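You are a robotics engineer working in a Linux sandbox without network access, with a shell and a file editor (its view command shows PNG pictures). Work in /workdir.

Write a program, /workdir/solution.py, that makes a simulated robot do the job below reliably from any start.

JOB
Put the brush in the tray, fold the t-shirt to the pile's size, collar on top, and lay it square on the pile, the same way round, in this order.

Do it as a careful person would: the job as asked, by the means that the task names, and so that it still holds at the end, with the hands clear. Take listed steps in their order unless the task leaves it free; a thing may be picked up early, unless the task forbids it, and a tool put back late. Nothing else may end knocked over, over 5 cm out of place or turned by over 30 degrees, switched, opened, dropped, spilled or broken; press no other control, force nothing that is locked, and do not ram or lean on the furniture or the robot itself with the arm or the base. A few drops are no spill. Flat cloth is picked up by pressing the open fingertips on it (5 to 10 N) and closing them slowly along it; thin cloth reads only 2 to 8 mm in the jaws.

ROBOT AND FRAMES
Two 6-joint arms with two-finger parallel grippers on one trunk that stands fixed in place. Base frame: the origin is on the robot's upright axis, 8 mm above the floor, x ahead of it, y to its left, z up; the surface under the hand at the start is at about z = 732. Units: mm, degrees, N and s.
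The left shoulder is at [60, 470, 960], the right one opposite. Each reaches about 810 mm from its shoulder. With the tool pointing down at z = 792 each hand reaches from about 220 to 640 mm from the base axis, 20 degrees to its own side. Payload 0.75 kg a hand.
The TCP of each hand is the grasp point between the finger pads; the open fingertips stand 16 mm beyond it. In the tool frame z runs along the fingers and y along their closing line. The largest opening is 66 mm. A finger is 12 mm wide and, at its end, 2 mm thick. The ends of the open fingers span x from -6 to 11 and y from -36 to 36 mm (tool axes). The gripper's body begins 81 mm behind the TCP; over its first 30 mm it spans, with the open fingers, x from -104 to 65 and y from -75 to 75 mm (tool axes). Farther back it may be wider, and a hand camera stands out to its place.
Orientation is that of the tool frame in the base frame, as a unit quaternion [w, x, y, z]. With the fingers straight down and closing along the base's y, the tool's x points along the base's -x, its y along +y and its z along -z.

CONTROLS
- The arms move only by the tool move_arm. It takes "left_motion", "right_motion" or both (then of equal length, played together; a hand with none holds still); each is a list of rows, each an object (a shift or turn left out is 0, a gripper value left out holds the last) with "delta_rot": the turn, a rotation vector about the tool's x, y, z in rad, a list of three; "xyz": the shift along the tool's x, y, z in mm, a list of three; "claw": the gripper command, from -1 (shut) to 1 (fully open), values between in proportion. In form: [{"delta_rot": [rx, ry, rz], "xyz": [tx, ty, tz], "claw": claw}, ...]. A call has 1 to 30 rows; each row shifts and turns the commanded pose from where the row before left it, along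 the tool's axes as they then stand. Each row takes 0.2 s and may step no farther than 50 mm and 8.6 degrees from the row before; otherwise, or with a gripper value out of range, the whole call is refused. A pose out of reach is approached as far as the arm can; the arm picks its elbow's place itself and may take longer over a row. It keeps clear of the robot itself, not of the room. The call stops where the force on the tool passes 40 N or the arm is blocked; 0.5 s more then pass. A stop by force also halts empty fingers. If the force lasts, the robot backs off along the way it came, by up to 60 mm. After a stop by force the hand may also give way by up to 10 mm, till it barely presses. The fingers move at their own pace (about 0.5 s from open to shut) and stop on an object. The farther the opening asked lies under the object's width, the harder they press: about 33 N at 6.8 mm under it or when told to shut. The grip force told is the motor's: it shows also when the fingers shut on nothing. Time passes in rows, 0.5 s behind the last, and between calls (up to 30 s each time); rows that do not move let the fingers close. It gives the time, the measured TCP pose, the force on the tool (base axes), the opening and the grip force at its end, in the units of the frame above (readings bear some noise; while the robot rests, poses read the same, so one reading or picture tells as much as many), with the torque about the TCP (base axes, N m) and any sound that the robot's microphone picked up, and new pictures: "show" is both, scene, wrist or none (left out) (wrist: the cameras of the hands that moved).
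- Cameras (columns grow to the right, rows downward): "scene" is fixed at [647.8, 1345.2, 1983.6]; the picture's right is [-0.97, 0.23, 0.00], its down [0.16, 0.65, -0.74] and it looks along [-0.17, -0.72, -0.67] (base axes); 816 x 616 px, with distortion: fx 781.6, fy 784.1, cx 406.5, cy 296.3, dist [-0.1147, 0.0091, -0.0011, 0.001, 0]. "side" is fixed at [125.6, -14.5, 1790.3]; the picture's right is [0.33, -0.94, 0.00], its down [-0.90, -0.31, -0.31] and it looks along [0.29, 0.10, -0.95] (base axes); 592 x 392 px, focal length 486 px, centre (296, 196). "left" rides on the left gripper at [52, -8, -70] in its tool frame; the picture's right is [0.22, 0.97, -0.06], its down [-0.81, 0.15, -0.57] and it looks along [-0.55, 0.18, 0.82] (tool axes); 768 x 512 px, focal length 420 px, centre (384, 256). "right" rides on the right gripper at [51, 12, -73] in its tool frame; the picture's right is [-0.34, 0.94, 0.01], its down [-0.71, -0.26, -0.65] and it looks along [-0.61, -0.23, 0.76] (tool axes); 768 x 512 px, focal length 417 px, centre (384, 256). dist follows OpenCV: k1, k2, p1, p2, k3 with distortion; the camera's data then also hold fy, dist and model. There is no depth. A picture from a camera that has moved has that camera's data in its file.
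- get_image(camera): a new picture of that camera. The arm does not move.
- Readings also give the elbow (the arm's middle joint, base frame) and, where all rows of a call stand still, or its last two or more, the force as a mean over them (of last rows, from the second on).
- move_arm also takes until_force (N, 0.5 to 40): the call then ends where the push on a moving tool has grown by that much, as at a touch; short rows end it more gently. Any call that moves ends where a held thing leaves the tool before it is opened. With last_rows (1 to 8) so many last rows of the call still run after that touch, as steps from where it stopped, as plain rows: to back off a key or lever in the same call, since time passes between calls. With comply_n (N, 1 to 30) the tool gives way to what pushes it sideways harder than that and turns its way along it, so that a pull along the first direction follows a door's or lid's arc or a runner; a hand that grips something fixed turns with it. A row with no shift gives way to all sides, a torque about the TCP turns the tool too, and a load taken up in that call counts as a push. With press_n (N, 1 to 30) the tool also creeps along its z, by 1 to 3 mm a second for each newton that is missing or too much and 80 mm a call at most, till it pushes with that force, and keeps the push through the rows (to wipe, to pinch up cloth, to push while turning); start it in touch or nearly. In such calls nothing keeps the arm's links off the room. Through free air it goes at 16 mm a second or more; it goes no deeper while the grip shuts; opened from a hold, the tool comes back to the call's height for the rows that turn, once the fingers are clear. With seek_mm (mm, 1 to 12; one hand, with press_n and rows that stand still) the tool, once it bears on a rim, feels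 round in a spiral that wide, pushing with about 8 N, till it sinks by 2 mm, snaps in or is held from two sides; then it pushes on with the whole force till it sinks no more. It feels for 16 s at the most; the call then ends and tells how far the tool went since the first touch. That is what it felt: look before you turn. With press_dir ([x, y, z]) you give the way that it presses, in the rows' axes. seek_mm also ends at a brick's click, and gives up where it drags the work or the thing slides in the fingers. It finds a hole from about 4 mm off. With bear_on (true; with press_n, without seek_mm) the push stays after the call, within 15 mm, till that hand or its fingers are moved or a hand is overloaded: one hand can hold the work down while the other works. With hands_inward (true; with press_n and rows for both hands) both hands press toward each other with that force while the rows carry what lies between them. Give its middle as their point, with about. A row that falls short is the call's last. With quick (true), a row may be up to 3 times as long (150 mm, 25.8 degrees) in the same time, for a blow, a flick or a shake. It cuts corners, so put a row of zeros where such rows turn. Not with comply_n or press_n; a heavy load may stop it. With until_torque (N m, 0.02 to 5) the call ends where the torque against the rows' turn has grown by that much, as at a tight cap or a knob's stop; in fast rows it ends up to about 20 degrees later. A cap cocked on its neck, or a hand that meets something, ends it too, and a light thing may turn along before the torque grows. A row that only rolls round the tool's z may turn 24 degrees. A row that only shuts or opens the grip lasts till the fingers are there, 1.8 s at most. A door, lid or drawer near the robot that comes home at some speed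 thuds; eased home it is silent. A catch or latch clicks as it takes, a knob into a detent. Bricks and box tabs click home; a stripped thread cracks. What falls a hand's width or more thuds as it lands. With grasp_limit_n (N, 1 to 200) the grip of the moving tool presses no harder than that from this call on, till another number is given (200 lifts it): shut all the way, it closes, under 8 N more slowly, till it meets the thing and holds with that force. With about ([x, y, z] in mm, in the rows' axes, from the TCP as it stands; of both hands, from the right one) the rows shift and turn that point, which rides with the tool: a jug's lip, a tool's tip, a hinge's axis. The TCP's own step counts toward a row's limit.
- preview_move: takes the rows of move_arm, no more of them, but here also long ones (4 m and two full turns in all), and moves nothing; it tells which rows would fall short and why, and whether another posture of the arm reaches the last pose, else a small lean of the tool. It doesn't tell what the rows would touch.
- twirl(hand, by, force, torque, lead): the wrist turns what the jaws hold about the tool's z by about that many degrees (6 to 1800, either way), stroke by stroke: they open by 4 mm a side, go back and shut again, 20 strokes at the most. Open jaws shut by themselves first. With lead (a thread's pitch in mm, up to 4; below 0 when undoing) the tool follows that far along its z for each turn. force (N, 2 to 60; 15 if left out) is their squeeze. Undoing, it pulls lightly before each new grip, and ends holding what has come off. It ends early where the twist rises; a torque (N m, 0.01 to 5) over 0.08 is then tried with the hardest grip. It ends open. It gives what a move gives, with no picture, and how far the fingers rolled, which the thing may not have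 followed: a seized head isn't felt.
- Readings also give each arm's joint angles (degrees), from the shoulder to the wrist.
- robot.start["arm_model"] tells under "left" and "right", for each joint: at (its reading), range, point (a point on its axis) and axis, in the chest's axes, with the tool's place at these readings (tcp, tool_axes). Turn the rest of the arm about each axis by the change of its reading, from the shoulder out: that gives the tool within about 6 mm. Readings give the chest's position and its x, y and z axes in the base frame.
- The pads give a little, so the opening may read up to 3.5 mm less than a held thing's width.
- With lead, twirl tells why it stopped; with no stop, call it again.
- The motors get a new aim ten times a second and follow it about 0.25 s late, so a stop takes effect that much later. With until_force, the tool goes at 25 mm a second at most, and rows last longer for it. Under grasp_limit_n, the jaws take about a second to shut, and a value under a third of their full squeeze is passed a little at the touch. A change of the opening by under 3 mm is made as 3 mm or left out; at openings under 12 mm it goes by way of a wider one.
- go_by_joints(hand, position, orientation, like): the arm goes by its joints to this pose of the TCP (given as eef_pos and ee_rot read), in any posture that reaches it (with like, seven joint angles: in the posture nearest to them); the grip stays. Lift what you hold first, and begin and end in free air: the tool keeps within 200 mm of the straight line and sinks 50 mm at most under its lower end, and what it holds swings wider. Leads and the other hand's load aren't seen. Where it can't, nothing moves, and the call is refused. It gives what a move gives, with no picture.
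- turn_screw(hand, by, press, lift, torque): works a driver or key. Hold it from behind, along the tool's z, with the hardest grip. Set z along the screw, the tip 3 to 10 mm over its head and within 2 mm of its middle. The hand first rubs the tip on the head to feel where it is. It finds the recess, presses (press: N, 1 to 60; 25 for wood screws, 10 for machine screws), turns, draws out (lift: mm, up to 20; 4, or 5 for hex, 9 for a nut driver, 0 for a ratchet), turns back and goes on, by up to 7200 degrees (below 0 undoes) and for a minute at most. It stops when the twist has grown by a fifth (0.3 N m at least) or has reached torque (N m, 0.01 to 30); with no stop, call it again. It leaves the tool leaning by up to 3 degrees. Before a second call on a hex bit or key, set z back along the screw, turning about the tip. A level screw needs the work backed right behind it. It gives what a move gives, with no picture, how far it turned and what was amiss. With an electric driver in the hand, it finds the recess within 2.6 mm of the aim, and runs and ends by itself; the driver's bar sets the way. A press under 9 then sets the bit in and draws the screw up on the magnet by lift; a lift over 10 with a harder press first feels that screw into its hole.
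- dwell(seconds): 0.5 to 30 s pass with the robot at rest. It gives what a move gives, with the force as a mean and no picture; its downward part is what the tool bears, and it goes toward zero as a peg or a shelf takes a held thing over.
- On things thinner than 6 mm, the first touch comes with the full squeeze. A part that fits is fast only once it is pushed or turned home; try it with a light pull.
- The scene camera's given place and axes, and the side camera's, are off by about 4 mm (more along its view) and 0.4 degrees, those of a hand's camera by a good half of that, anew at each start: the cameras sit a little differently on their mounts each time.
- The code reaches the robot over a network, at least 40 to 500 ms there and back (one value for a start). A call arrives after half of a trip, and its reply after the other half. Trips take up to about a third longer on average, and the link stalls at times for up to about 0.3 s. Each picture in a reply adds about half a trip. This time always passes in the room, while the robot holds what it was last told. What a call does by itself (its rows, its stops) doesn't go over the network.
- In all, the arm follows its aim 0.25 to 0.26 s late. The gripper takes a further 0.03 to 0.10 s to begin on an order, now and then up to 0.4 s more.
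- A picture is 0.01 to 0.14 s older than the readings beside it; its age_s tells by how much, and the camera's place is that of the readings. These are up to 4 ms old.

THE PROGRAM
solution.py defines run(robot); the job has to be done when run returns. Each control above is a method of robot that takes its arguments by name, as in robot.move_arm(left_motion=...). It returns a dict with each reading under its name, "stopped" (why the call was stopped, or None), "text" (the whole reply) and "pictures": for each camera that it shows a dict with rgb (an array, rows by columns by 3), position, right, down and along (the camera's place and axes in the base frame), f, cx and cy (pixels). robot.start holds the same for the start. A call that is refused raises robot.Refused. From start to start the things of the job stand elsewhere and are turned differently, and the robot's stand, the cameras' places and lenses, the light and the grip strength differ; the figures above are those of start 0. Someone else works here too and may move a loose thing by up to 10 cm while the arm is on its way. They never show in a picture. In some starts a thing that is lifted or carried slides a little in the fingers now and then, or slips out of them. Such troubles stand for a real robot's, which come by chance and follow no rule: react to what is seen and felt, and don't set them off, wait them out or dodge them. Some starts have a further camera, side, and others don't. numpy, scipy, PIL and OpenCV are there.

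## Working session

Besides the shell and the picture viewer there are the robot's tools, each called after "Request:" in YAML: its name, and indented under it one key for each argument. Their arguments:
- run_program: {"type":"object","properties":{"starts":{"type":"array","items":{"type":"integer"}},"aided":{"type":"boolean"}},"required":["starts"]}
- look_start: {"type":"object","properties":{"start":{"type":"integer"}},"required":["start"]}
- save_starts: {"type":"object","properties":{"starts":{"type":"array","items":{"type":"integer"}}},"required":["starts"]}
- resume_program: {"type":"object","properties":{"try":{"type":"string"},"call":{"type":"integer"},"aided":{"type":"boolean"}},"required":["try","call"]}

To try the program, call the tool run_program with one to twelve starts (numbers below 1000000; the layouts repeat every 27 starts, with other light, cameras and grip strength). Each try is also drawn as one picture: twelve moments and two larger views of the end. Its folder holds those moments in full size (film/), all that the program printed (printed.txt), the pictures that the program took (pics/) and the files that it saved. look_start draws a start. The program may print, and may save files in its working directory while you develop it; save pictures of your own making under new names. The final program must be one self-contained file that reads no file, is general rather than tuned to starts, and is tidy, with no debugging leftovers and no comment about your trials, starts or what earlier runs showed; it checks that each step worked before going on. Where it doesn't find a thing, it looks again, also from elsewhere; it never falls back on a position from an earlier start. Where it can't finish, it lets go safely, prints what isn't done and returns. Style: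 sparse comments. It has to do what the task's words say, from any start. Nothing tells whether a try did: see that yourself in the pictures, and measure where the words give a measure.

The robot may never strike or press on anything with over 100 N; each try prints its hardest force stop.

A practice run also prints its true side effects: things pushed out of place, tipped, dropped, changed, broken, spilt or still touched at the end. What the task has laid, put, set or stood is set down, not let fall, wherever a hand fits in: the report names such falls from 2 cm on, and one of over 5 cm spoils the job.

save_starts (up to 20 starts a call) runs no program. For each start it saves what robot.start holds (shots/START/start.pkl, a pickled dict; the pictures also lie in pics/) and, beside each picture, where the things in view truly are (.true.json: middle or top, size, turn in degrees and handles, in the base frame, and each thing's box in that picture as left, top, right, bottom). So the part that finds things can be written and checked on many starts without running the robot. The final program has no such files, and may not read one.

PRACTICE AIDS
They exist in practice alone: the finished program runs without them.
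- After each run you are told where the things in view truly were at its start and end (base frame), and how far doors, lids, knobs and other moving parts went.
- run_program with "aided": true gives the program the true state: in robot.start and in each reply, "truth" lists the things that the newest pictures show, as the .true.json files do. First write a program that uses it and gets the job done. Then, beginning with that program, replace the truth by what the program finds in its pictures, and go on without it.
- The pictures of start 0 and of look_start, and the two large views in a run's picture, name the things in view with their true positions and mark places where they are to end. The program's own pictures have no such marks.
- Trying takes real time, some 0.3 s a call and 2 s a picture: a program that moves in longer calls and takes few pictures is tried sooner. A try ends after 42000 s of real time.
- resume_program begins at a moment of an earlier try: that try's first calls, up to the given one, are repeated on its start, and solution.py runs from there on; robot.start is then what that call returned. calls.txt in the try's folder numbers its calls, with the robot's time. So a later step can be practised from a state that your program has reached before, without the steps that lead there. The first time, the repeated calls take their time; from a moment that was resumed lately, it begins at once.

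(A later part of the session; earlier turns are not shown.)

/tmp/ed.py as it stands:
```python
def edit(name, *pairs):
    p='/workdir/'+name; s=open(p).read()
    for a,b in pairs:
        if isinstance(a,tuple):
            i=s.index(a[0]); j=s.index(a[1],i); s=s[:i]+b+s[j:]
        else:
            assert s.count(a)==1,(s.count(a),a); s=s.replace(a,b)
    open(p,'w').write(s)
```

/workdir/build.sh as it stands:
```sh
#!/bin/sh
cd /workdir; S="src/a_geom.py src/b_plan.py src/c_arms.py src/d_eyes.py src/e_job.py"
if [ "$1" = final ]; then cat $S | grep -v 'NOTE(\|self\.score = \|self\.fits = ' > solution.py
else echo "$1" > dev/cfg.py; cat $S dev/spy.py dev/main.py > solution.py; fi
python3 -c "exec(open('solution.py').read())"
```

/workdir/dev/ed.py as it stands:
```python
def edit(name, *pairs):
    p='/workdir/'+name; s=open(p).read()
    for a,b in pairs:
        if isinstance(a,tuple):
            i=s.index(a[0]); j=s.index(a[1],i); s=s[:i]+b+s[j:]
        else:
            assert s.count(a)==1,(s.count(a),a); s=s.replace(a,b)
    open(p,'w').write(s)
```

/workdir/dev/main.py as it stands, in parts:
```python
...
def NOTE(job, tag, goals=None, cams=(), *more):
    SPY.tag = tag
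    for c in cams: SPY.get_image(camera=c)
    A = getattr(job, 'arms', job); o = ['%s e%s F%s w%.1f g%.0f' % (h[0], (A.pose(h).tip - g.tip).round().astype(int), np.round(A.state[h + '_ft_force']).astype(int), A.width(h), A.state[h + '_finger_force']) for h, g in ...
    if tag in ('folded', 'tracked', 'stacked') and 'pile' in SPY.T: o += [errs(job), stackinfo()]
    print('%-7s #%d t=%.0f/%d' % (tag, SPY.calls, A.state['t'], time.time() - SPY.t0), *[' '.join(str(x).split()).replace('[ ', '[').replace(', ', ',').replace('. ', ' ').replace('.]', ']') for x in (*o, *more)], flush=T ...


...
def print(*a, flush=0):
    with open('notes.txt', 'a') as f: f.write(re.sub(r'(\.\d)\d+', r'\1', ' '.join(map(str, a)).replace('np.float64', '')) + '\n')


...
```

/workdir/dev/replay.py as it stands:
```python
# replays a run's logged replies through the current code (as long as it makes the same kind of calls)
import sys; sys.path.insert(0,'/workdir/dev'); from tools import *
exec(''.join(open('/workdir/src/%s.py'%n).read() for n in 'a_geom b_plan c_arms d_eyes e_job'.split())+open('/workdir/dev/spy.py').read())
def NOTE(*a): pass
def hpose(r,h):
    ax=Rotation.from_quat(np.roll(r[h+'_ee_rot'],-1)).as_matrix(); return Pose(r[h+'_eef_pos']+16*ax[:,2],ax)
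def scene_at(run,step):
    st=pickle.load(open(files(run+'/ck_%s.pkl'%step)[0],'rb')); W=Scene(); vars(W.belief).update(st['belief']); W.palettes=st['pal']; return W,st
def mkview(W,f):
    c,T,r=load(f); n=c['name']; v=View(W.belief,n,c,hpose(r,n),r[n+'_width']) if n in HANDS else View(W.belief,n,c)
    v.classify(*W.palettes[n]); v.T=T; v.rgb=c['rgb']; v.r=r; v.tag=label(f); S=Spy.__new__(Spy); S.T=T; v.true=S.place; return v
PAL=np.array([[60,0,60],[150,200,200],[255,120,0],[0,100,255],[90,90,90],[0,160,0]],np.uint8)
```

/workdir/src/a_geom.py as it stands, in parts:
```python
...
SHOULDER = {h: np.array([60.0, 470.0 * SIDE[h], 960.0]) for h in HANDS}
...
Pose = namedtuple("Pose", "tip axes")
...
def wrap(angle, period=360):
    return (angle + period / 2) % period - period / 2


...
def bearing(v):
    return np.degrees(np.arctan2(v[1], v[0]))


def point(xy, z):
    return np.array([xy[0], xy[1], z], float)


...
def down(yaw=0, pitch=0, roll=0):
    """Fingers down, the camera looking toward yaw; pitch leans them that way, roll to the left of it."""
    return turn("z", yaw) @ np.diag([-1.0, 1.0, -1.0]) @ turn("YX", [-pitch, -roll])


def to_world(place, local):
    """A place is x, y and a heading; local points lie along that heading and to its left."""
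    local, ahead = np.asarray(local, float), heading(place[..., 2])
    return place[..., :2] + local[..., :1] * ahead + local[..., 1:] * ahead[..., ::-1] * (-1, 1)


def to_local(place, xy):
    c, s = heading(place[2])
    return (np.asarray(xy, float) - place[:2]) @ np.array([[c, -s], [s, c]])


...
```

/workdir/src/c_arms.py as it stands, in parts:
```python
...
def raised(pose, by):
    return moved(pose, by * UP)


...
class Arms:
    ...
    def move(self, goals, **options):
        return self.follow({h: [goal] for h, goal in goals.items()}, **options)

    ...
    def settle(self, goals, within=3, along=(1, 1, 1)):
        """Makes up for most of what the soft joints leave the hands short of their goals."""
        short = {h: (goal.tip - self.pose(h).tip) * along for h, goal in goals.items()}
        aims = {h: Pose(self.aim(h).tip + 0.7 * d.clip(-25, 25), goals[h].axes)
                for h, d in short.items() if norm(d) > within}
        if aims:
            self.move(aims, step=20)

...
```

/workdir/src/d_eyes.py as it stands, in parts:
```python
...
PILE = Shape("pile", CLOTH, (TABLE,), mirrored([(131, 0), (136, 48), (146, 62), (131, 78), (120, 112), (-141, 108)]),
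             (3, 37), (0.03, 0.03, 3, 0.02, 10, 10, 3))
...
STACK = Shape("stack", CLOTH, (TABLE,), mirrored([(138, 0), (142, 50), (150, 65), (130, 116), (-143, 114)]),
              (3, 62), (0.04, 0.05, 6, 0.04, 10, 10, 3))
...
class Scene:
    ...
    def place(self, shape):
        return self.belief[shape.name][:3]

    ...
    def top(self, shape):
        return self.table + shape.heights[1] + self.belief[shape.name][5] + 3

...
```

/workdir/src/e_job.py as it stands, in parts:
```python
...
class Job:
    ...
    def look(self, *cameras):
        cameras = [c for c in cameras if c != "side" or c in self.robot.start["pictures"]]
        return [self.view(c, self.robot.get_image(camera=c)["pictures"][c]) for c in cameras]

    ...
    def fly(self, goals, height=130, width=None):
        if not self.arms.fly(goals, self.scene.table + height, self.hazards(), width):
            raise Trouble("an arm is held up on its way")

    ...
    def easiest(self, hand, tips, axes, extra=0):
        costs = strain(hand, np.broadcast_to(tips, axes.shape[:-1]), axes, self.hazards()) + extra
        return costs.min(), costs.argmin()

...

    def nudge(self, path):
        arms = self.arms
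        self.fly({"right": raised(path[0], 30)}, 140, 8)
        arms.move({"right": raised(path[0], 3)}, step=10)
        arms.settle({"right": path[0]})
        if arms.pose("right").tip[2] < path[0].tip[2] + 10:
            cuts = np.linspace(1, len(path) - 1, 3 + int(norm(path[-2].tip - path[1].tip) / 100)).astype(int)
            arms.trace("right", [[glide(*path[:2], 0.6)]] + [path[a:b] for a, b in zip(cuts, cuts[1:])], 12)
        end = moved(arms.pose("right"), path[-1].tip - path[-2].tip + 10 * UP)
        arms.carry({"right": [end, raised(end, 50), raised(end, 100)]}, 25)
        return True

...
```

View /tmp/a.png

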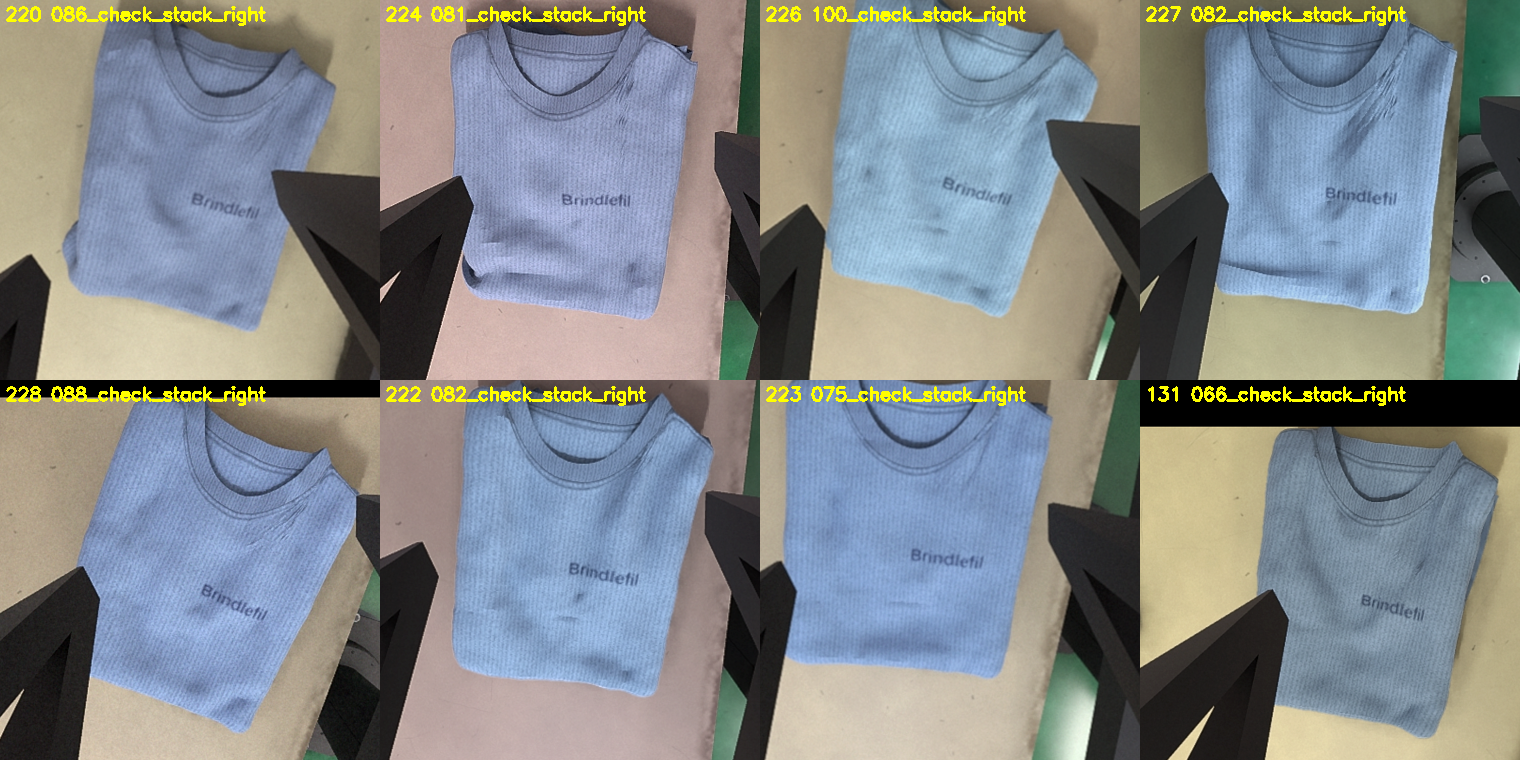

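View /tmp/b.png

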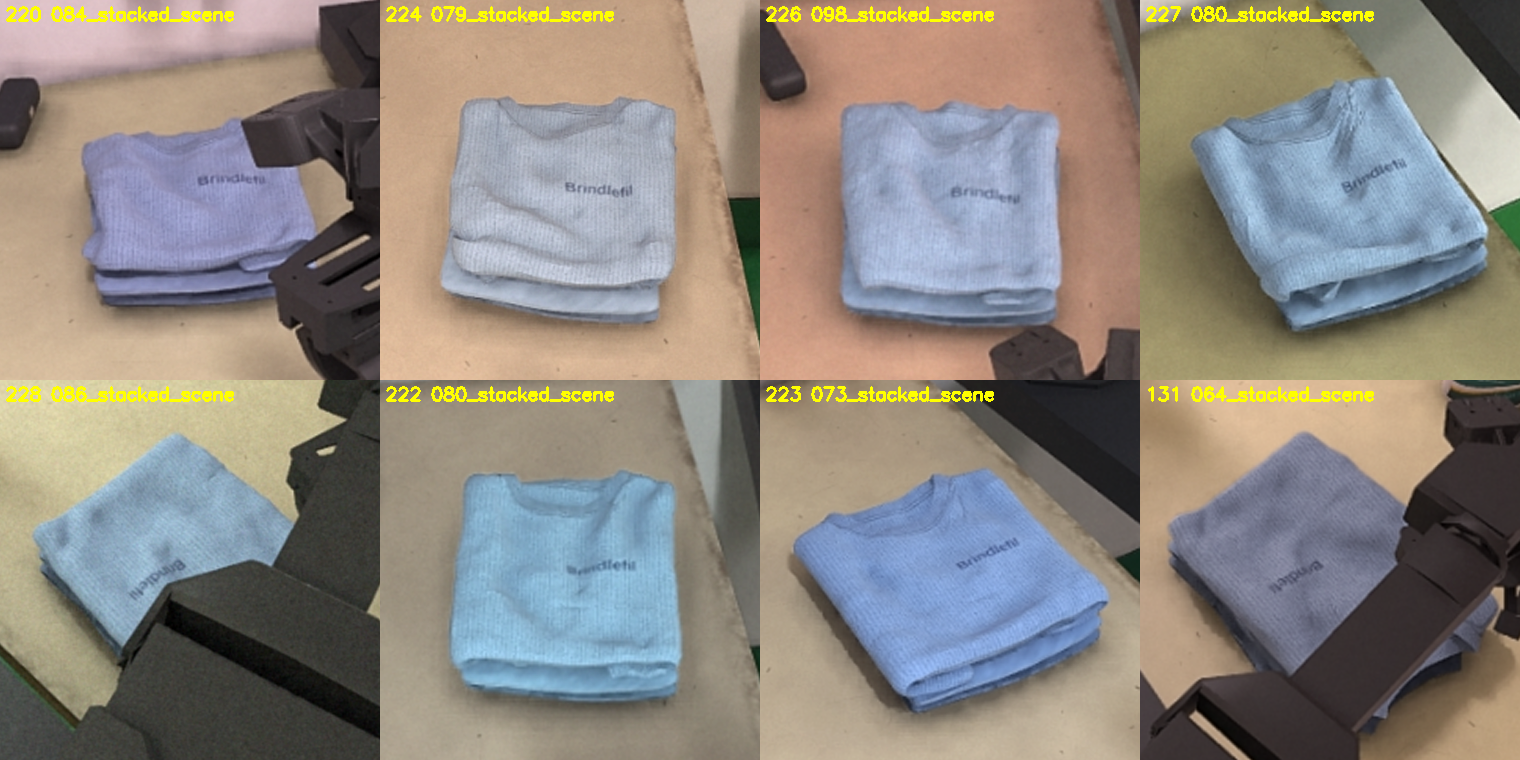

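```bash
cd /workdir && for r in runs/052_* runs/058_*; do echo "${r##*start} $(grep -h '^in2' $r/notes.txt | sed 's/^[^l]*l e/l e/; s/w5[^ ]* g0//g' | tr '\n' '|') $(grep -h '^shut2' $r/notes.txt | sed 's/^[^l]*l e/l e/; s/F\[[^]]*\]//g'| tr '\n' '|') $(grep -h '^plan ' $r/notes.txt | tail -1| sed 's/.*{//; s/.left.: //; s/.right.: //')"; done | cut -c1-220; python3 dev/pitch.py '058*' 2>&1 | cut -c1-200 | head -14; cat dev/hangs.py | head -20
```

```text
112 l e[-2 -4 3] F[-7 1 4]  r e[-29 11 -6] F[-10 -8 9] | l e[5 -6 7]  w7.4 g17 r e[6 -6 -2]  w6.8 g13| 112,-72} [480 126 -15] [420 -240 0] 30.4
117 l e[-5 0 2] F[-8 2 4]  r e[-33 17 -5] F[-11 -8 8] | l e[1 -4 6]  w7.7 g14 r e[7 -5 -1]  w6.6 g17| 80,-112} [570 126 -15] [420 -215 0] 42.9
118 l e[0 -2 4] F[-4 1 4]  r e[-29 11 -6] F[-12 -8 12] | l e[6 -1 6]  w7.3 g20 r e[8 -9 -4]  w6.6 g15| 112,-85} [480 126 -15] [420 -240 0] 30.5
120 l e[-2 -2 2] F[-7 2 4]  r e[-24 12 -6] F[-14 -10 13] | l e[6 -3 7]  w7.8 g16 r e[6 -5 0]  w7.3 g24| 112,-112} [570 98 -15] [400 -240 0] 26.9
121 l e[-4 -2 3] F[-8 1 4]  r e[-24 14 -5] F[-12 -10 10] | l e[2 -7 4]  w7.6 g22 r e[6 -4 -2]  w6.2 g22| 112,-112} [570 98 -15] [400 -240 0] 26.1
122 l e[0 -1 4] F[-7 2 3]  r e[-27 15 -5] F[-13 -9 12] | l e[5 -1 7]  w8.6 g20 r e[7 -6 -1]  w6.5 g17| 112,-112} [570 98 -15] [400 -240 0] 28.4
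125 l e[-2 -1 2] F[-8 2 3]  r e[-22 9 -6] F[-12 -12 12] | l e[6 -4 6]  w8.6 g25 r e[6 -7 -2]  w6.2 g15| 112,-112} [540 126 -15] [440 -240 12] 28.0
126 l e[-2 -1 3] F[-6 2 3]  r e[-32 18 -5] F[-14 -8 12] | l e[3 -2 5]  w7.6 g19 r e[6 -6 -2]  w7.3 g18| 112,-112} [570 98 -15] [400 -240 0] 26.6
131 l e[-1 -3 3] F[-6 2 4]  r e[-32 13 -4] F[-16 -12 16] | l e[6 -4 7]  w7.4 g17 r e[2 -2 -1]  w7.1 g19| 112,-72} [480 154 -15] [420 -215 0] 27.0
204 l e[-2 -1 1] F[-8 2 4]  r e[-26 16 -4] F[-15 -12 13] | l e[4 -4 7]  w6.9 g25 r e[5 -5 -2]  w6.9 g16| 112,-112} [600 126 -15] [420 -214 -5] 41.1
205 l e[0 1 3] F[-6 2 3]  r e[-19 7 -5] F[-7 -2 8] | l e[6 -5 8]  w7.0 g18 r e[7 -8 -2]  w6.4 g16| 112,-72} [480 126 -15] [420 -238 -5] 31.2
218 l e[-3 -1 0] F[-9 4 3]  r e[-32 17 -4] F[-15 -10 11] | l e[4 0 1]  w7.5 g20 r e[5 -5 -2]  w6.8 g18| 112,-112} [570 98 -15] [420 -238 -5] 34.6
220 l e[-3 -3 3] F[-6 2 3]  r e[-32 14 -4] F[-14 -7 13] | l e[5 -5 6]  w7.3 g19 r e[7 -6 -1]  w6.7 g18| 112,-72} [480 126 -15] [420 -238 -5] 31.1
221 l e[-3 -4 2] F[-7 2 3]  r e[-21 11 -6] F[-12 -8 10] | l e[2 -5 6]  w7.8 g16 r e[4 -5 -1]  w7.0 g22| 112,-112} [570 98 -15] [420 -238 -5] 32.5
222 l e[-2 -1 1] F[-6 3 4]  r e[-28 15 -6] F[-14 -9 12] | l e[2 -1 5]  w8.1 g16 r e[6 -7 -3]  w6.2 g14| 112,-112} [570 98 -15] [420 -238 -5] 24.4
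223 l e[-1 -1 2] F[-6 2 4]  r e[-29 16 -5] F[-14 -10 13] | l e[4 -4 7]  w7.0 g20 r e[7 -7 -3]  w6.7 g15| 112,-112} [570 98 -15] [420 -238 -5] 34.1
224 l e[-3 -4 2] F[-7 3 3]  r e[-24 13 -4] F[-11 -10 11] | l e[0 -6 4]  w8.0 g16 r e[5 -5 -2]  w6.5 g15| 112,-112} [570 126 -15] [420 -214 -5] 32.2
226 l e[0 -1 4] F[-5 2 4]  r e[-25 8 -6] F[-8 -2 8] | l e[6 -2 6]  w7.0 g22 r e[6 -8 -3]  w5.2 g33| 112,-85} [480 154 -15] [420 -214 -5] 30.8
227 l e[-4 -1 3] F[-8 2 4]  r e[-25 14 -4] F[-16 -11 15] | l e[3 -3 6]  w7.3 g20 r e[7 -5 0]  w7.0 g16| 112,-112} [570 98 -15] [420 -238 -5] 29.7
228 l e[-3 -4 2] F[-4 2 5]  r e[-18 8 -7] F[-11 -10 8] | l e[3 -4 6]  w6.8 g16 r e[6 -5 -3]  w6.5 g18| 112,-112} [570 98 -15] [420 -238 -5] 27.6
234 l e[-2 -3 3] F[-8 2 4]  r e[-26 14 -5] F[-10 -6 10] | l e[3 -4 4]  w7.2 g17 r e[7 -6 0]  w6.7 g17| 112,-112} [570 98 -15] [420 -238 -5] 27.3
058 204 [600. 126. -15.] [ 407. -214.  -94.] 30 in 40/30/0 50/30/0 50/30/0 50/30/0 50/30/0 40/30/0 29/29/-10 | out 40/20/0 60/30/0 30/30/0 40/10/0 40/10/0 40/10/0 30/10/0 |
058 205 [480. 126. -15.] [ 414. -236.  -95.] 17 in 40/30/0 40/30/0 50/30/0 60/30/0 60/30/0 40/30/0 29/29/-10 | out 40/20/0 60/20/0 30/20/0 40/10/0 40/10/0 40/10/0 40/10/0 |
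058 218 [570.  98. -15.] [ 401. -243.  -95.] 30 out 30/20/0 40/20/0 60/30/0 60/30/0 60/30/0 40/30/0 40/30/0 | out 40/20/0 50/30/0 29/29/10 39/29/10 39/29/10 39/29/10 37/28/20 |
058 220 [480. 126. -15.] [ 410. -244.  -95.] 20 in 40/30/0 40/30/0 60/30/0 60/30/0 60/30/0 40/30/0 29/29/-10 | out 40/20/0 60/20/0 30/20/0 40/10/0 40/10/0 40/10/0 40/10/0 |
058 221 [570.  98. -15.] [ 418. -246.  -93.] 18 in 40/30/0 40/30/0 60/30/0 60/30/0 60/30/0 40/30/0 29/29/-10 | out 40/20/0 60/20/0 40/0/0 40/0/0 40/0/0 40/0/0 40/0/0 |
058 222 [570.  98. -15.] [ 402. -231.  -91.] 19 in 40/30/0 40/30/0 50/30/0 50/30/0 50/30/0 39/29/-10 29/29/-10 | out 40/20/0 60/20/0 20/20/0 40/0/0 40/0/0 40/0/0 30/0/0 |
058 223 [570.  98. -15.] [ 406. -235.  -93.] 18 in 40/30/0 40/30/0 50/30/0 50/30/0 60/30/0 39/29/-10 29/29/-10 | out 40/20/0 60/20/0 30/0/0 40/0/0 40/0/0 40/0/0 30/0/0 |
058 224 [570. 126. -15.] [ 416. -230.  -92.] 18 in 40/30/0 40/30/0 50/30/0 50/30/0 60/30/0 39/29/-10 29/29/-10 | out 40/20/0 70/20/0 40/0/0 40/0/0 40/0/0 40/0/0 40/0/0 |
058 226 [480. 154. -15.] [ 415. -213.  -95.] 17 in 40/30/0 40/30/0 50/30/0 50/30/0 50/30/0 40/30/0 29/29/-10 | out 40/20/0 50/30/0 30/30/0 40/10/0 40/10/0 40/10/0 40/10/0 |
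058 227 [570.  98. -15.] [ 413. -231.  -93.] 19 in 40/30/0 40/30/0 60/30/0 60/30/0 60/30/0 39/29/-10 29/29/-10 | out 40/20/0 60/20/0 20/0/0 40/0/0 40/0/0 40/0/0 40/0/0 |
058 228 [570.  98. -15.] [ 412. -239.  -95.] 17 in 40/30/0 40/30/0 50/30/0 60/30/0 60/30/0 40/30/0 29/29/-10 | out 40/10/0 70/10/0 30/10/0 40/10/0 40/10/0 30/10/0 30/10/0 |
058 234 [570.  98. -15.] [ 405. -232.  -92.] 18 in 40/30/0 40/30/0 50/30/0 50/30/0 50/30/0 39/29/-10 29/29/-10 | out 40/10/0 70/10/0 30/10/0 40/10/0 40/10/0 30/10/0 30/10/0 |
# hanging state in the hands' frame: (ahead, toward collar, down)
exec(open('/workdir/dev/replay.py').read())
def ang(ax,h,yaw):
    ax=turn('z',-yaw)@ax; z=ax[:,2]; y=ax[:,1]*np.sign(ax[0,1]+ax[2,1])
    return 'r%d p%d k%d'%tuple(np.degrees([np.arcsin(y[2]),np.arcsin(-SIDE[h]*z[1]),np.arcsin(y[1])]))
for d in files(*sys.argv[1:]):
    run=d.split('/')[-1]
    for f in files(run+'/snap_*_lay_scene.pkl',run+'/snap_*_v0_scene.pkl'):
        c,T,r=load(f); s=T['shirt']; L,R=hpose(r,'left'),hpose(r,'right'); m=(L.tip+R.tip)/2; P=point(m,bearing(L.tip-R.tip)-90)
        g=lambda q:[*(to_local(P,q[:2])*(1,-1)).round().astype(int).tolist(),int(m[2]-q[2])]
        if g(s['neck'])[1]<0: continue
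        own=sorted(map(g,s['own_corners']),key=lambda q:q[2]); cs=sorted(map(g,s['corners']),key=lambda q:(q[2]>150,q[1]))
        print(run[:3],run[9:],'2' if m[1]<-80 else '1',('d%d t%d NB%s NC%s FB%s hem%s slv%s neck%s'%(norm(L.tip-R.tip),L.tip[2]-R.tip[2],cs[0],cs[1],cs[2],own[2],own[3],g(s['neck']))).replace(', ',','),'|',ang(L.axes,'left',P[2]),'|',ang(R.axes,'right',P[2]))
```

```bash
cd /workdir && cat > /tmp/e.py <<'E'
exec(open('dev/ed.py').read())
edit('src/e_job.py',
('''    def nudge(self, path):
        arms = self.arms
''','''    def nudge(self, path):
        arms, start = self.arms, path[0].tip
        # On its way out from the shoulder, a fingertip that grazed the table would jam on it.
        if abs(wrap(bearing(path[1].tip - start) - bearing(start - SHOULDER["right"]))) < 75:
            path = [raised(p, 5) for p in path]
'''))
E
python3 /tmp/e.py; cat > dev/exp.py <<'E'
def EXP(job):
    orig=job.check_stack
    def state(tag,g=None):
        job.look('right','scene'); T=SPY.T; s=T['shirt']; p=SPY.place('pile'); zt=T['pile']['foot_top_z'][1]
        f=lambda q:[*to_local(p,q[:2]).round().astype(int).tolist(),int(q[2]-zt)]
        print('PAT',tag,str(sorted(map(f,s['corners']),key=lambda q:(q[1]>0,q[0]>0))).replace(' ',''),'top',s['top_z']-zt,'mid',f(s['centre']),'open',round(100*s['lies_open']),'pile',p.round())
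    def check():
        try: orig()
        finally:
            A=job.arms; W=job.scene; state('before'); place=W.place(STACK)
            for x,y in ((-115,70),(-115,0),(-60,75),(-115,-65),(20,70),(90,70)):
                tip=point(to_world(place,(x,y)),W.top(PILE)+14); axes=np.array([down(place[2]+yaw) for yaw in (0,180)])
                g=Pose(tip,axes[job.easiest('right',tip,axes)[1]])
                job.fly({'right':raised(g,55)},110,44); A.settle({'right':raised(g,55)},4)
                A.move({'right':g},step=10); NOTE(job,'pat',{'right':g}); A.move({'right':raised(g,60)},step=15)
                state((x,y))
    job.check_stack=check
E
./build.sh "dict(exp=1)"
```

```text
(no output)
```

Request:
run_program:
  starts: [205,220,224,226,227,228,131,125]
  aided: true

```text
start 205: the program ran to its end; ended at 466 s after 332 calls; force stops 0; side effects: none; picture: runs/059_start205/film.png
truly, at the start (base frame, mm): brush middle [652.0, -115.0, 757.0], turned -12.0 degrees; tray top [239.0, 362.0, 743.0], turned -88.0 degrees; blue work t-shirt middle [383.0, 36.0, 743.0], its own corners (two of the hem, then the upper outer ends) [[246.0, -182.0, 740.0], [233.0, 246.0, 741.0], [339.0, 354.0, 742.0], [358.0, -284.0, 742.0]], the middle of its top edge [235.0, 32.0, 747.0], 59% lying open; tray middle [239.0, 362.0, 750.0], turned -88.0 degrees; spray bottle middle [751.0, 111.0, 873.0], turned -6.0 degrees
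truly, at the end (base frame, mm): brush middle [238.0, 369.0, 762.0], turned -176.0 degrees; tray top [239.0, 362.0, 743.0], turned -88.0 degrees; blue work t-shirt middle [366.0, -464.0, 791.0], its own corners (two of the hem, then the upper outer ends) [[494.0, -407.0, 782.0], [495.0, -484.0, 783.0], [376.0, -394.0, 791.0], [423.0, -507.0, 782.0]], the middle of its top edge [509.0, -439.0, 788.0], 27% lying open; folded blue work t-shirt middle [369.0, -461.0, 770.0], turned -75.0 degrees; folded blue work t-shirt middle [380.0, -459.0, 749.0], turned -79.0 degrees; tray middle [239.0, 362.0, 750.0], turned -88.0 degrees; glasses case middle [602.0, -532.0, 812.0], turned 91.0 degrees

start 220: the program ran to its end; ended at 346 s after 284 calls; force stops 0; side effects: none; picture: runs/059_start220/film.png
truly, at the start (base frame, mm): brush middle [686.0, -326.0, 764.0], turned -107.0 degrees; tray top [243.0, 352.0, 751.0], turned -90.0 degrees; blue work t-shirt middle [377.0, 22.0, 752.0], its own corners (two of the hem, then the upper outer ends) [[233.0, -192.0, 749.0], [234.0, 237.0, 750.0], [343.0, 341.0, 750.0], [343.0, -297.0, 750.0]], the middle of its top edge [229.0, 22.0, 756.0], 59% lying open; tray middle [243.0, 352.0, 759.0], turned -90.0 degrees; folded blue work t-shirt middle [379.0, -457.0, 779.0], turned -96.0 degrees
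truly, at the end (base frame, mm): brush middle [244.0, 349.0, 769.0], turned 0.0 degrees; tray top [243.0, 352.0, 751.0], turned -90.0 degrees; blue work t-shirt middle [361.0, -436.0, 800.0], its own corners (two of the hem, then the upper outer ends) [[498.0, -432.0, 791.0], [486.0, -488.0, 791.0], [394.0, -371.0, 807.0], [390.0, -511.0, 791.0]], the middle of its top edge [506.0, -440.0, 801.0], 26% lying open; folded blue work t-shirt middle [366.0, -439.0, 779.0], turned -93.0 degrees; folded blue work t-shirt middle [373.0, -453.0, 758.0], turned -97.0 degrees; tray middle [243.0, 352.0, 759.0], turned -90.0 degrees; glasses case middle [592.0, -563.0, 766.0], turned -104.0 degrees; glasses case middle [678.0, -558.0, 817.0], turned 177.0 degrees

start 224: the program ran to its end; ended at 424 s after 289 calls; force stops 1, the hardest at 40 N; side effects: none; picture: runs/059_start224/film.png
truly, at the start (base frame, mm): brush middle [696.0, -171.0, 751.0], turned 95.0 degrees; tray top [264.0, 175.0, 736.0], turned -83.0 degrees; blue work t-shirt middle [436.0, -136.0, 737.0], its own corners (two of the hem, then the upper outer ends) [[319.0, -366.0, 734.0], [268.0, 59.0, 735.0], [364.0, 176.0, 735.0], [440.0, -457.0, 735.0]], the middle of its top edge [289.0, -154.0, 741.0], 59% lying open; tray middle [264.0, 175.0, 744.0], turned -83.0 degrees
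truly, at the end (base frame, mm): brush middle [267.0, 167.0, 755.0], turned 7.0 degrees; tray top [264.0, 175.0, 736.0], turned -83.0 degrees; blue work t-shirt middle [503.0, -621.0, 785.0], its own corners (two of the hem, then the upper outer ends) [[626.0, -630.0, 776.0], [643.0, -684.0, 776.0], [562.0, -570.0, 787.0], [529.0, -692.0, 776.0]], the middle of its top edge [647.0, -610.0, 780.0], 27% lying open; folded blue work t-shirt middle [505.0, -618.0, 764.0], turned -89.0 degrees; tray middle [264.0, 175.0, 744.0], turned -83.0 degrees; folded blue work t-shirt middle [511.0, -634.0, 743.0], turned -91.0 degrees

start 226: the program ran to its end; ended at 375 s after 307 calls; force stops 1, the hardest at 41 N; side effects: none; picture: runs/059_start226/film.png
truly, at the start (base frame, mm): brush middle [669.0, -159.0, 761.0], turned 153.0 degrees; tray top [251.0, 372.0, 747.0], turned -89.0 degrees; blue work t-shirt middle [393.0, 45.0, 746.0], its own corners (two of the hem, then the upper outer ends) [[254.0, -172.0, 744.0], [244.0, 256.0, 744.0], [351.0, 364.0, 745.0], [366.0, -274.0, 745.0]], the middle of its top edge [244.0, 42.0, 750.0], 59% lying open; tray middle [251.0, 372.0, 755.0], turned -89.0 degrees
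truly, at the end (base frame, mm): brush middle [248.0, 379.0, 766.0], turned 0.0 degrees; tray top [251.0, 372.0, 747.0], turned -89.0 degrees; blue work t-shirt middle [371.0, -434.0, 794.0], its own corners (two of the hem, then the upper outer ends) [[505.0, -390.0, 786.0], [501.0, -460.0, 786.0], [383.0, -367.0, 794.0], [429.0, -490.0, 786.0]], the middle of its top edge [518.0, -415.0, 790.0], 27% lying open; folded blue work t-shirt middle [377.0, -434.0, 774.0], turned -80.0 degrees; folded blue work t-shirt middle [385.0, -433.0, 752.0], turned -84.0 degrees; tray middle [251.0, 372.0, 755.0], turned -89.0 degrees; glasses case middle [602.0, -506.0, 760.0], turned -71.0 degrees

start 227: the program ran to its end; ended at 344 s after 277 calls; force stops 0; side effects: none; picture: runs/059_start227/film.png
truly, at the start (base frame, mm): brush middle [697.0, -192.0, 760.0], turned -67.0 degrees; tray top [344.0, 384.0, 747.0], turned -89.0 degrees; blue work t-shirt middle [483.0, 56.0, 747.0], its own corners (two of the hem, then the upper outer ends) [[342.0, -160.0, 745.0], [336.0, 268.0, 745.0], [444.0, 374.0, 746.0], [452.0, -264.0, 746.0]], the middle of its top edge [334.0, 54.0, 751.0], 59% lying open; tray middle [344.0, 384.0, 755.0], turned -89.0 degrees; folded blue work t-shirt middle [477.0, -421.0, 775.0], turned -97.0 degrees; folded blue work t-shirt middle [488.0, -436.0, 753.0], turned -100.0 degrees
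truly, at the end (base frame, mm): brush middle [348.0, 381.0, 765.0], turned -178.0 degrees; tray top [344.0, 384.0, 747.0], turned -89.0 degrees; blue work t-shirt middle [470.0, -416.0, 795.0], its own corners (two of the hem, then the upper outer ends) [[606.0, -413.0, 787.0], [600.0, -469.0, 787.0], [508.0, -356.0, 795.0], [502.0, -484.0, 786.0]], the middle of its top edge [615.0, -431.0, 795.0], 26% lying open; folded blue work t-shirt middle [472.0, -415.0, 775.0], turned -95.0 degrees; tray middle [344.0, 384.0, 755.0], turned -89.0 degrees; folded blue work t-shirt middle [479.0, -433.0, 753.0], turned -97.0 degrees; glasses case middle [692.0, -494.0, 761.0], turned -105.0 degrees

start 228: the program ran to its end; ended at 348 s after 268 calls; force stops 0; side effects: none; picture: runs/059_start228/film.png
truly, at the start (base frame, mm): brush middle [660.0, -376.0, 755.0], turned 53.0 degrees; tray top [310.0, 334.0, 741.0], turned -90.0 degrees; blue work t-shirt middle [445.0, 4.0, 742.0], its own corners (two of the hem, then the upper outer ends) [[302.0, -211.0, 739.0], [300.0, 218.0, 740.0], [409.0, 323.0, 740.0], [412.0, -315.0, 740.0]], the middle of its top edge [296.0, 4.0, 746.0], 59% lying open; tray middle [310.0, 334.0, 749.0], turned -90.0 degrees; folded blue work t-shirt middle [410.0, -492.0, 769.0], turned -88.0 degrees; folded blue work t-shirt middle [423.0, -501.0, 748.0], turned -91.0 degrees
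truly, at the end (base frame, mm): brush middle [313.0, 326.0, 759.0], turned -179.0 degrees; tray top [310.0, 334.0, 741.0], turned -90.0 degrees; blue work t-shirt middle [378.0, -481.0, 790.0], its own corners (two of the hem, then the upper outer ends) [[507.0, -466.0, 781.0], [517.0, -516.0, 781.0], [409.0, -421.0, 792.0], [416.0, -536.0, 781.0]], the middle of its top edge [527.0, -481.0, 788.0], 28% lying open; folded blue work t-shirt middle [389.0, -478.0, 769.0], turned -86.0 degrees; folded blue work t-shirt middle [404.0, -484.0, 748.0], turned -88.0 degrees; tray middle [310.0, 334.0, 749.0], turned -90.0 degrees; glasses case middle [676.0, -545.0, 756.0], turned -89.0 degrees

start 131: the program ran to its end; ended at 438 s after 252 calls; force stops 0; side effects: none; picture: runs/059_start131/film.png
truly, at the start (base frame, mm): brush middle [681.0, -227.0, 753.0], turned 46.0 degrees; tray top [234.0, 288.0, 739.0], turned -87.0 degrees; blue work t-shirt middle [385.0, -35.0, 739.0], its own corners (two of the hem, then the upper outer ends) [[252.0, -256.0, 736.0], [230.0, 172.0, 737.0], [334.0, 282.0, 737.0], [367.0, -355.0, 737.0]], the middle of its top edge [236.0, -43.0, 743.0], 59% lying open; tray middle [234.0, 288.0, 746.0], turned -87.0 degrees; folded blue work t-shirt middle [410.0, -537.0, 766.0], turned -89.0 degrees; folded blue work t-shirt middle [422.0, -550.0, 745.0], turned -92.0 degrees
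truly, at the end (base frame, mm): brush middle [232.0, 283.0, 757.0], turned 3.0 degrees; tray top [234.0, 288.0, 739.0], turned -87.0 degrees; blue work t-shirt middle [422.0, -530.0, 788.0], its own corners (two of the hem, then the upper outer ends) [[555.0, -513.0, 778.0], [556.0, -554.0, 778.0], [452.0, -467.0, 792.0], [456.0, -583.0, 778.0]], the middle of its top edge [566.0, -526.0, 785.0], 26% lying open; folded blue work t-shirt middle [425.0, -527.0, 766.0], turned -85.0 degrees; folded blue work t-shirt middle [434.0, -534.0, 745.0], turned -89.0 degrees; tray middle [234.0, 288.0, 746.0], turned -87.0 degrees; glasses case middle [622.0, -616.0, 753.0], turned -98.0 degrees

start 125: the program ran to its end; ended at 520 s after 315 calls; force stops 0; side effects: none; picture: runs/059_start125/film.png
truly, at the start (base frame, mm): brush middle [678.0, -126.0, 762.0], turned -148.0 degrees; tray top [306.0, 395.0, 748.0], turned -88.0 degrees; blue work t-shirt middle [451.0, 70.0, 748.0], its own corners (two of the hem, then the upper outer ends) [[315.0, -149.0, 746.0], [301.0, 279.0, 746.0], [406.0, 387.0, 747.0], [428.0, -250.0, 747.0]], the middle of its top edge [303.0, 65.0, 752.0], 59% lying open; tray middle [306.0, 395.0, 756.0], turned -88.0 degrees; folded blue work t-shirt middle [443.0, -417.0, 776.0], turned -78.0 degrees; folded blue work t-shirt middle [459.0, -417.0, 754.0], turned -80.0 degrees
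truly, at the end (base frame, mm): brush middle [314.0, 392.0, 766.0], turned -178.0 degrees; tray top [306.0, 395.0, 748.0], turned -88.0 degrees; blue work t-shirt middle [447.0, -411.0, 796.0], its own corners (two of the hem, then the upper outer ends) [[572.0, -375.0, 788.0], [595.0, -421.0, 788.0], [483.0, -351.0, 799.0], [489.0, -472.0, 788.0]], the middle of its top edge [592.0, -383.0, 794.0], 28% lying open; folded blue work t-shirt middle [455.0, -409.0, 776.0], turned -80.0 degrees; folded blue work t-shirt middle [467.0, -411.0, 754.0], turned -85.0 degrees; tray middle [306.0, 395.0, 757.0], turned -88.0 degrees; glasses case middle [671.0, -517.0, 762.0], turned -114.0 degrees
```

```bash
cd /workdir && for r in runs/059_*; do echo $r; grep -h "^PAT\|  !\|TROUBLE" $r/notes.txt | cut -c1-150; grep -h "^pat" $r/notes.txt | sed 's/.* r e/e/; s/ w.*//' | tr '\n' ' '; echo; done; python3 dev/pushes2.py '059*'
```

```text
runs/059_start125
PAT before [[-143,-109,21],[127,-114,11],[-142,114,19],[131,117,14]] top 37.0 mid [-8, 0, 11] open 28 pile [ 418. -247.  -97.]
PAT (-115, 70) [[-144,-109,20],[127,-114,11],[-141,115,16],[130,117,14]] top 32.0 mid [-8, 0, 10] open 28 pile [ 418. -247.  -97.]
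PAT (-115, 0) [[-144,-109,19],[127,-114,11],[-142,115,17],[130,117,14]] top 31.0 mid [-8, 0, 10] open 28 pile [ 418. -247.  -97.]
PAT (-60, 75) [[-144,-109,19],[127,-114,10],[-140,116,18],[130,117,14]] top 31.0 mid [-8, 0, 10] open 28 pile [ 418. -247.  -97.]
PAT (-115, -65) [[-142,-112,9],[127,-115,10],[-140,116,17],[130,117,14]] top 27.0 mid [-8, 0, 10] open 28 pile [ 418. -247.  -97.]
PAT (20, 70) [[-142,-112,9],[122,-121,17],[-140,116,17],[130,117,15]] top 27.0 mid [-8, 0, 10] open 28 pile [ 418. -247.  -97.]
PAT (90, 70) [[-142,-112,9],[122,-121,17],[-140,116,18],[130,116,14]] top 28.0 mid [-8, 0, 10] open 28 pile [ 418. -247.  -97.]
e[-1 0 -3] F[2 0 6] e[-2 -2 -5] F[1 0 4] e[-2 -1 -3] F[-1 0 6] e[-1 -2 -3] F[1 0 6] e[-1 -1 -2] F[1 0 7] e[-2 0 -2] F[1 1 5] 
runs/059_start131
PAT before [[-147,-107,22],[129,-116,8],[-123,97,18],[134,116,9]] top 48.0 mid [-4, -1, 13] open 27 pile [ 408. -215.  -95.]
PAT (-115, 70) [[-147,-107,21],[129,-116,8],[-111,102,6],[133,116,9]] top 46.0 mid [-4, -1, 12] open 27 pile [ 408. -215.  -95.]
PAT (-115, 0) [[-147,-107,21],[129,-116,7],[-112,101,6],[133,116,9]] top 46.0 mid [-4, -1, 12] open 27 pile [ 408. -215.  -95.]
PAT (-60, 75) [[-147,-107,21],[129,-116,7],[-109,103,7],[133,116,10]] top 39.0 mid [-3, -1, 11] open 27 pile [ 408. -215.  -95.]
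PAT (-115, -65) [[-147,-109,14],[129,-116,7],[-110,103,7],[133,116,10]] top 39.0 mid [-3, -1, 11] open 27 pile [ 408. -215.  -95.]
PAT (20, 70) [[-147,-109,14],[126,-119,7],[-110,103,7],[133,115,11]] top 38.0 mid [-3, -2, 11] open 27 pile [ 408. -215.  -95.]
PAT (90, 70) [[-147,-109,14],[124,-122,19],[-110,103,7],[134,114,9]] top 38.0 mid [-3, -2, 11] open 26 pile [ 408. -215.  -95.]
e[-2 0 -2] F[2 1 6] e[-2 -1 -4] F[0 1 4] e[0 -1 0] F[2 1 7] e[-2 -1 -1] F[0 0 8] e[0 -1 1] F[2 0 11] e[-2 0 -1] F[-1 1 6] 
runs/059_start205
   ! 44 grasp ['stopped in row 6 (left hand): the held thing left the tool; the commanded pose is now the measured one']
PAT before [[-146,-110,22],[127,-118,18],[-125,107,23],[143,111,13]] top 38.0 mid [-2, 0, 11] open 27 pile [ 426. -246. -102.]
PAT (-115, 70) [[-146,-110,22],[127,-118,18],[-120,106,11],[138,116,4]] top 35.0 mid [-2, 0, 10] open 27 pile [ 426. -246. -102.]
PAT (-115, 0) [[-145,-110,23],[127,-118,17],[-120,106,11],[138,116,4]] top 35.0 mid [-2, 0, 10] open 27 pile [ 426. -246. -102.]
PAT (-60, 75) [[-145,-110,23],[127,-118,17],[-117,106,16],[138,116,4]] top 34.0 mid [-2, 0, 10] open 27 pile [ 426. -246. -102.]
PAT (-115, -65) [[-145,-112,19],[128,-119,17],[-117,106,15],[138,116,4]] top 33.0 mid [-1, -1, 10] open 27 pile [ 426. -246. -102.]
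PAT (20, 70) [[-145,-111,19],[128,-119,16],[-117,106,15],[138,116,4]] top 33.0 mid [-1, -1, 10] open 27 pile [ 426. -246. -102.]
PAT (90, 70) [[-145,-112,19],[128,-119,16],[-117,106,15],[138,115,5]] top 33.0 mid [-1, -1, 10] open 27 pile [ 426. -246. -102.]
e[-4 -1 -3] F[-2 -2 5] e[-2 -2 -3] F[2 1 3] e[-3 -1 -2] F[1 1 6] e[-1 -2 -3] F[0 0 5] e[-1 -2 -2] F[2 0 8] e[-3 -1 -1] F[2 1 3] 
runs/059_start220
PAT before [[-139,-107,24],[129,-109,5],[-135,106,13],[135,118,12]] top 33.0 mid [-4, 4, 11] open 27 pile [ 409. -242.  -96.]
PAT (-115, 70) [[-139,-107,24],[129,-109,5],[-132,109,12],[136,118,12]] top 31.0 mid [-4, 4, 10] open 27 pile [ 409. -242.  -96.]
PAT (-115, 0) [[-139,-107,24],[129,-109,5],[-132,108,12],[136,118,12]] top 31.0 mid [-4, 3, 10] open 27 pile [ 409. -242.  -96.]
PAT (-60, 75) [[-139,-107,24],[129,-109,5],[-129,108,13],[135,118,12]] top 32.0 mid [-4, 3, 10] open 27 pile [ 409. -242.  -96.]
PAT (-115, -65) [[-138,-110,15],[129,-109,5],[-129,108,13],[135,118,12]] top 32.0 mid [-4, 3, 10] open 27 pile [ 409. -242.  -96.]
PAT (20, 70) [[-138,-110,15],[129,-109,5],[-129,109,13],[134,118,13]] top 30.0 mid [-4, 3, 10] open 27 pile [ 409. -242.  -96.]
PAT (90, 70) [[-138,-110,15],[129,-109,5],[-129,109,13],[136,117,11]] top 30.0 mid [-4, 3, 10] open 26 pile [ 409. -242.  -96.]
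e[-1 0 1] F[1 1 7] e[-1 -2 -2] F[0 0 4] e[-2 1 0] F[1 0 6] e[-1 -1 -1] F[0 0 5] e[0 0 0] F[1 0 7] e[-1 1 0] F[1 1 5] 
runs/059_start224
PAT before [[-132,-108,19],[137,-115,10],[-141,98,25],[135,114,17]] top 39.0 mid [-3, -2, 11] open 27 pile [ 436. -217.  -92.]
PAT (-115, 70) [[-133,-108,18],[137,-115,10],[-139,98,20],[136,114,17]] top 32.0 mid [-3, -2, 11] open 27 pile [ 436. -217.  -92.]
PAT (-115, 0) [[-133,-108,18],[137,-115,10],[-139,96,23],[136,114,17]] top 31.0 mid [-3, -2, 11] open 27 pile [ 436. -217.  -92.]
PAT (-60, 75) [[-133,-108,18],[137,-115,10],[-137,96,27],[135,114,17]] top 32.0 mid [-3, -2, 11] open 27 pile [ 436. -217.  -92.]
PAT (-115, -65) [[-131,-112,9],[138,-115,9],[-137,96,27],[135,114,18]] top 32.0 mid [-2, -3, 10] open 27 pile [ 436. -217.  -92.]
PAT (20, 70) [[-131,-112,9],[137,-116,9],[-137,96,27],[135,113,18]] top 32.0 mid [-2, -3, 10] open 27 pile [ 436. -217.  -92.]
PAT (90, 70) [[-131,-112,9],[137,-116,9],[-137,96,27],[135,113,18]] top 32.0 mid [-2, -3, 10] open 27 pile [ 436. -217.  -92.]
   ! 245 pushed ['stopped in row 5 (right hand): the force on the tool passed its limit at 40 N (the readings are from after the stop); the commanded 
e[-1 0 0] F[2 1 7] e[-2 -2 -4] F[0 1 4] e[0 0 -1] F[2 1 8] e[-1 -3 -2] F[0 -2 7] e[-2 0 0] F[0 -1 8] e[-1 -1 -1] F[2 1 7] 
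runs/059_start226
   ! 133 stroke ['stopped in row 11 (right hand): the force on the tool passed its limit at 41 N (the readings are from after the stop); the commanded
PAT before [[-142,-108,31],[122,-117,14],[-132,114,20],[136,116,14]] top 35.0 mid [-5, 0, 10] open 27 pile [ 409. -209.  -91.]
PAT (-115, 70) [[-142,-108,31],[122,-117,13],[-132,113,19],[136,116,15]] top 35.0 mid [-5, 0, 10] open 27 pile [ 409. -209.  -91.]
PAT (-115, 0) [[-142,-108,31],[122,-117,13],[-133,113,19],[136,116,15]] top 35.0 mid [-5, 0, 10] open 27 pile [ 409. -209.  -91.]
PAT (-60, 75) [[-142,-108,30],[122,-117,13],[-131,113,20],[136,116,15]] top 35.0 mid [-5, 0, 9] open 27 pile [ 409. -209.  -91.]
PAT (-115, -65) [[-144,-113,21],[121,-117,13],[-132,113,20],[135,116,15]] top 29.0 mid [-6, 0, 9] open 27 pile [ 409. -210.  -91.]
PAT (20, 70) [[-144,-113,21],[121,-117,13],[-133,113,20],[134,116,17]] top 29.0 mid [-6, 0, 9] open 27 pile [ 409. -210.  -91.]
PAT (90, 70) [[-144,-113,21],[121,-117,13],[-133,113,20],[134,116,16]] top 29.0 mid [-6, 0, 9] open 27 pile [ 409. -210.  -91.]
e[0 0 -3] F[2 2 6] e[1 -4 -4] F[1 1 4] e[0 -2 -2] F[1 0 4] e[0 -1 -2] F[1 0 4] e[1 1 -1] F[1 0 6] e[0 -1 -1] F[0 0 8] 
runs/059_start227
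PAT before [[-140,-107,20],[127,-114,7],[-124,107,28],[131,120,5]] top 46.0 mid [-2, 1, 11] open 26 pile [ 413. -234.  -94.]
PAT (-115, 70) [[-140,-106,20],[127,-114,7],[-110,114,16],[131,120,5]] top 38.0 mid [-2, 1, 11] open 26 pile [ 413. -234.  -94.]
PAT (-115, 0) [[-140,-106,20],[127,-114,6],[-110,114,16],[131,120,6]] top 37.0 mid [-2, 1, 11] open 26 pile [ 413. -234.  -94.]
PAT (-60, 75) [[-140,-106,20],[127,-114,6],[-116,110,11],[131,120,6]] top 38.0 mid [-2, 1, 10] open 26 pile [ 413. -234.  -94.]
PAT (-115, -65) [[-139,-107,16],[127,-114,6],[-116,110,10],[131,120,6]] top 38.0 mid [-2, 0, 10] open 26 pile [ 413. -234.  -94.]
PAT (20, 70) [[-139,-107,16],[127,-114,6],[-116,110,10],[131,120,5]] top 38.0 mid [-2, 0, 10] open 26 pile [ 413. -234.  -94.]
PAT (90, 70) [[-139,-107,16],[127,-114,6],[-116,110,10],[132,119,5]] top 38.0 mid [-2, 0, 10] open 26 pile [ 413. -234.  -94.]
e[-2 -1 -3] F[2 1 5] e[-3 -3 -4] F[1 1 3] e[-1 -2 -1] F[1 1 5] e[0 -2 -1] F[1 0 4] e[0 -3 -1] F[1 1 6] e[-2 -2 -1] F[1 -1 3] 
runs/059_start228
PAT before [[-153,-110,24],[118,-121,15],[-142,97,39],[131,112,13]] top 50.0 mid [-12, -3, 11] open 28 pile [ 411. -251.  -93.]
PAT (-115, 70) [[-153,-110,23],[118,-121,14],[-140,97,19],[131,112,14]] top 33.0 mid [-11, -3, 10] open 28 pile [ 411. -251.  -93.]
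PAT (-115, 0) [[-153,-110,23],[119,-122,14],[-141,96,21],[131,112,14]] top 33.0 mid [-11, -3, 10] open 28 pile [ 411. -251.  -93.]
PAT (-60, 75) [[-154,-110,23],[119,-122,13],[-139,97,26],[131,112,14]] top 35.0 mid [-11, -3, 10] open 28 pile [ 411. -251.  -93.]
PAT (-115, -65) [[-154,-113,14],[119,-122,13],[-140,97,26],[131,112,14]] top 35.0 mid [-11, -3, 10] open 28 pile [ 411. -251.  -93.]
PAT (20, 70) [[-154,-113,14],[119,-122,12],[-140,97,26],[131,112,14]] top 35.0 mid [-11, -3, 10] open 28 pile [ 411. -251.  -93.]
PAT (90, 70) [[-154,-113,14],[119,-122,12],[-140,97,26],[131,111,12]] top 35.0 mid [-11, -3, 10] open 28 pile [ 411. -251.  -93.]
e[-1 1 -2] F[2 1 8] e[-1 -2 -2] F[2 2 3] e[-1 2 0] F[1 1 7] e[0 -2 -1] F[2 1 6] e[2 -1 0] F[3 1 5] e[1 -1 -2] F[1 0 6] 
dir   0- 45 r   0-420 n  3 drop 4.7 zmin 7.3 (6..9) zmax 10.0 (11) Fz 6 (9) stops 0
dir  45- 75 r   0-420 n  1 drop 4.8 zmin 8.5 (9..9) zmax 11.2 (11) Fz 5 (5) stops 0
dir  45- 75 r 420-520 n  1 drop 3.4 zmin 1.5 (2..2) zmax 3.4 (3) Fz 6 (6) stops 0
dir  75-105 r 420-520 n  1 drop 3.5 zmin -0.5 (-1..-1) zmax 4.0 (4) Fz 3 (3) stops 0
dir 105-135 r   0-420 n  3 drop 4.0 zmin 0.5 (-2..3) zmax 4.6 (5) Fz 5 (7) stops 1
dir 105-135 r 420-520 n  1 drop 3.5 zmin 0.1 (0..0) zmax 2.8 (3) Fz 4 (4) stops 0
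dir 135-181 r   0-420 n  1 drop 3.5 zmin -0.7 (-1..-1) zmax 4.7 (5) Fz 3 (3) stops 0
dir 135-181 r 420-520 n 12 drop 3.8 zmin 0.5 (-2..2) zmax 2.4 (4) Fz 4 (5) stops 0
dir 135-181 r 520-900 n 10 drop 2.8 zmin -0.0 (-3..2) zmax 2.0 (4) Fz 4 (6) stops 0
```

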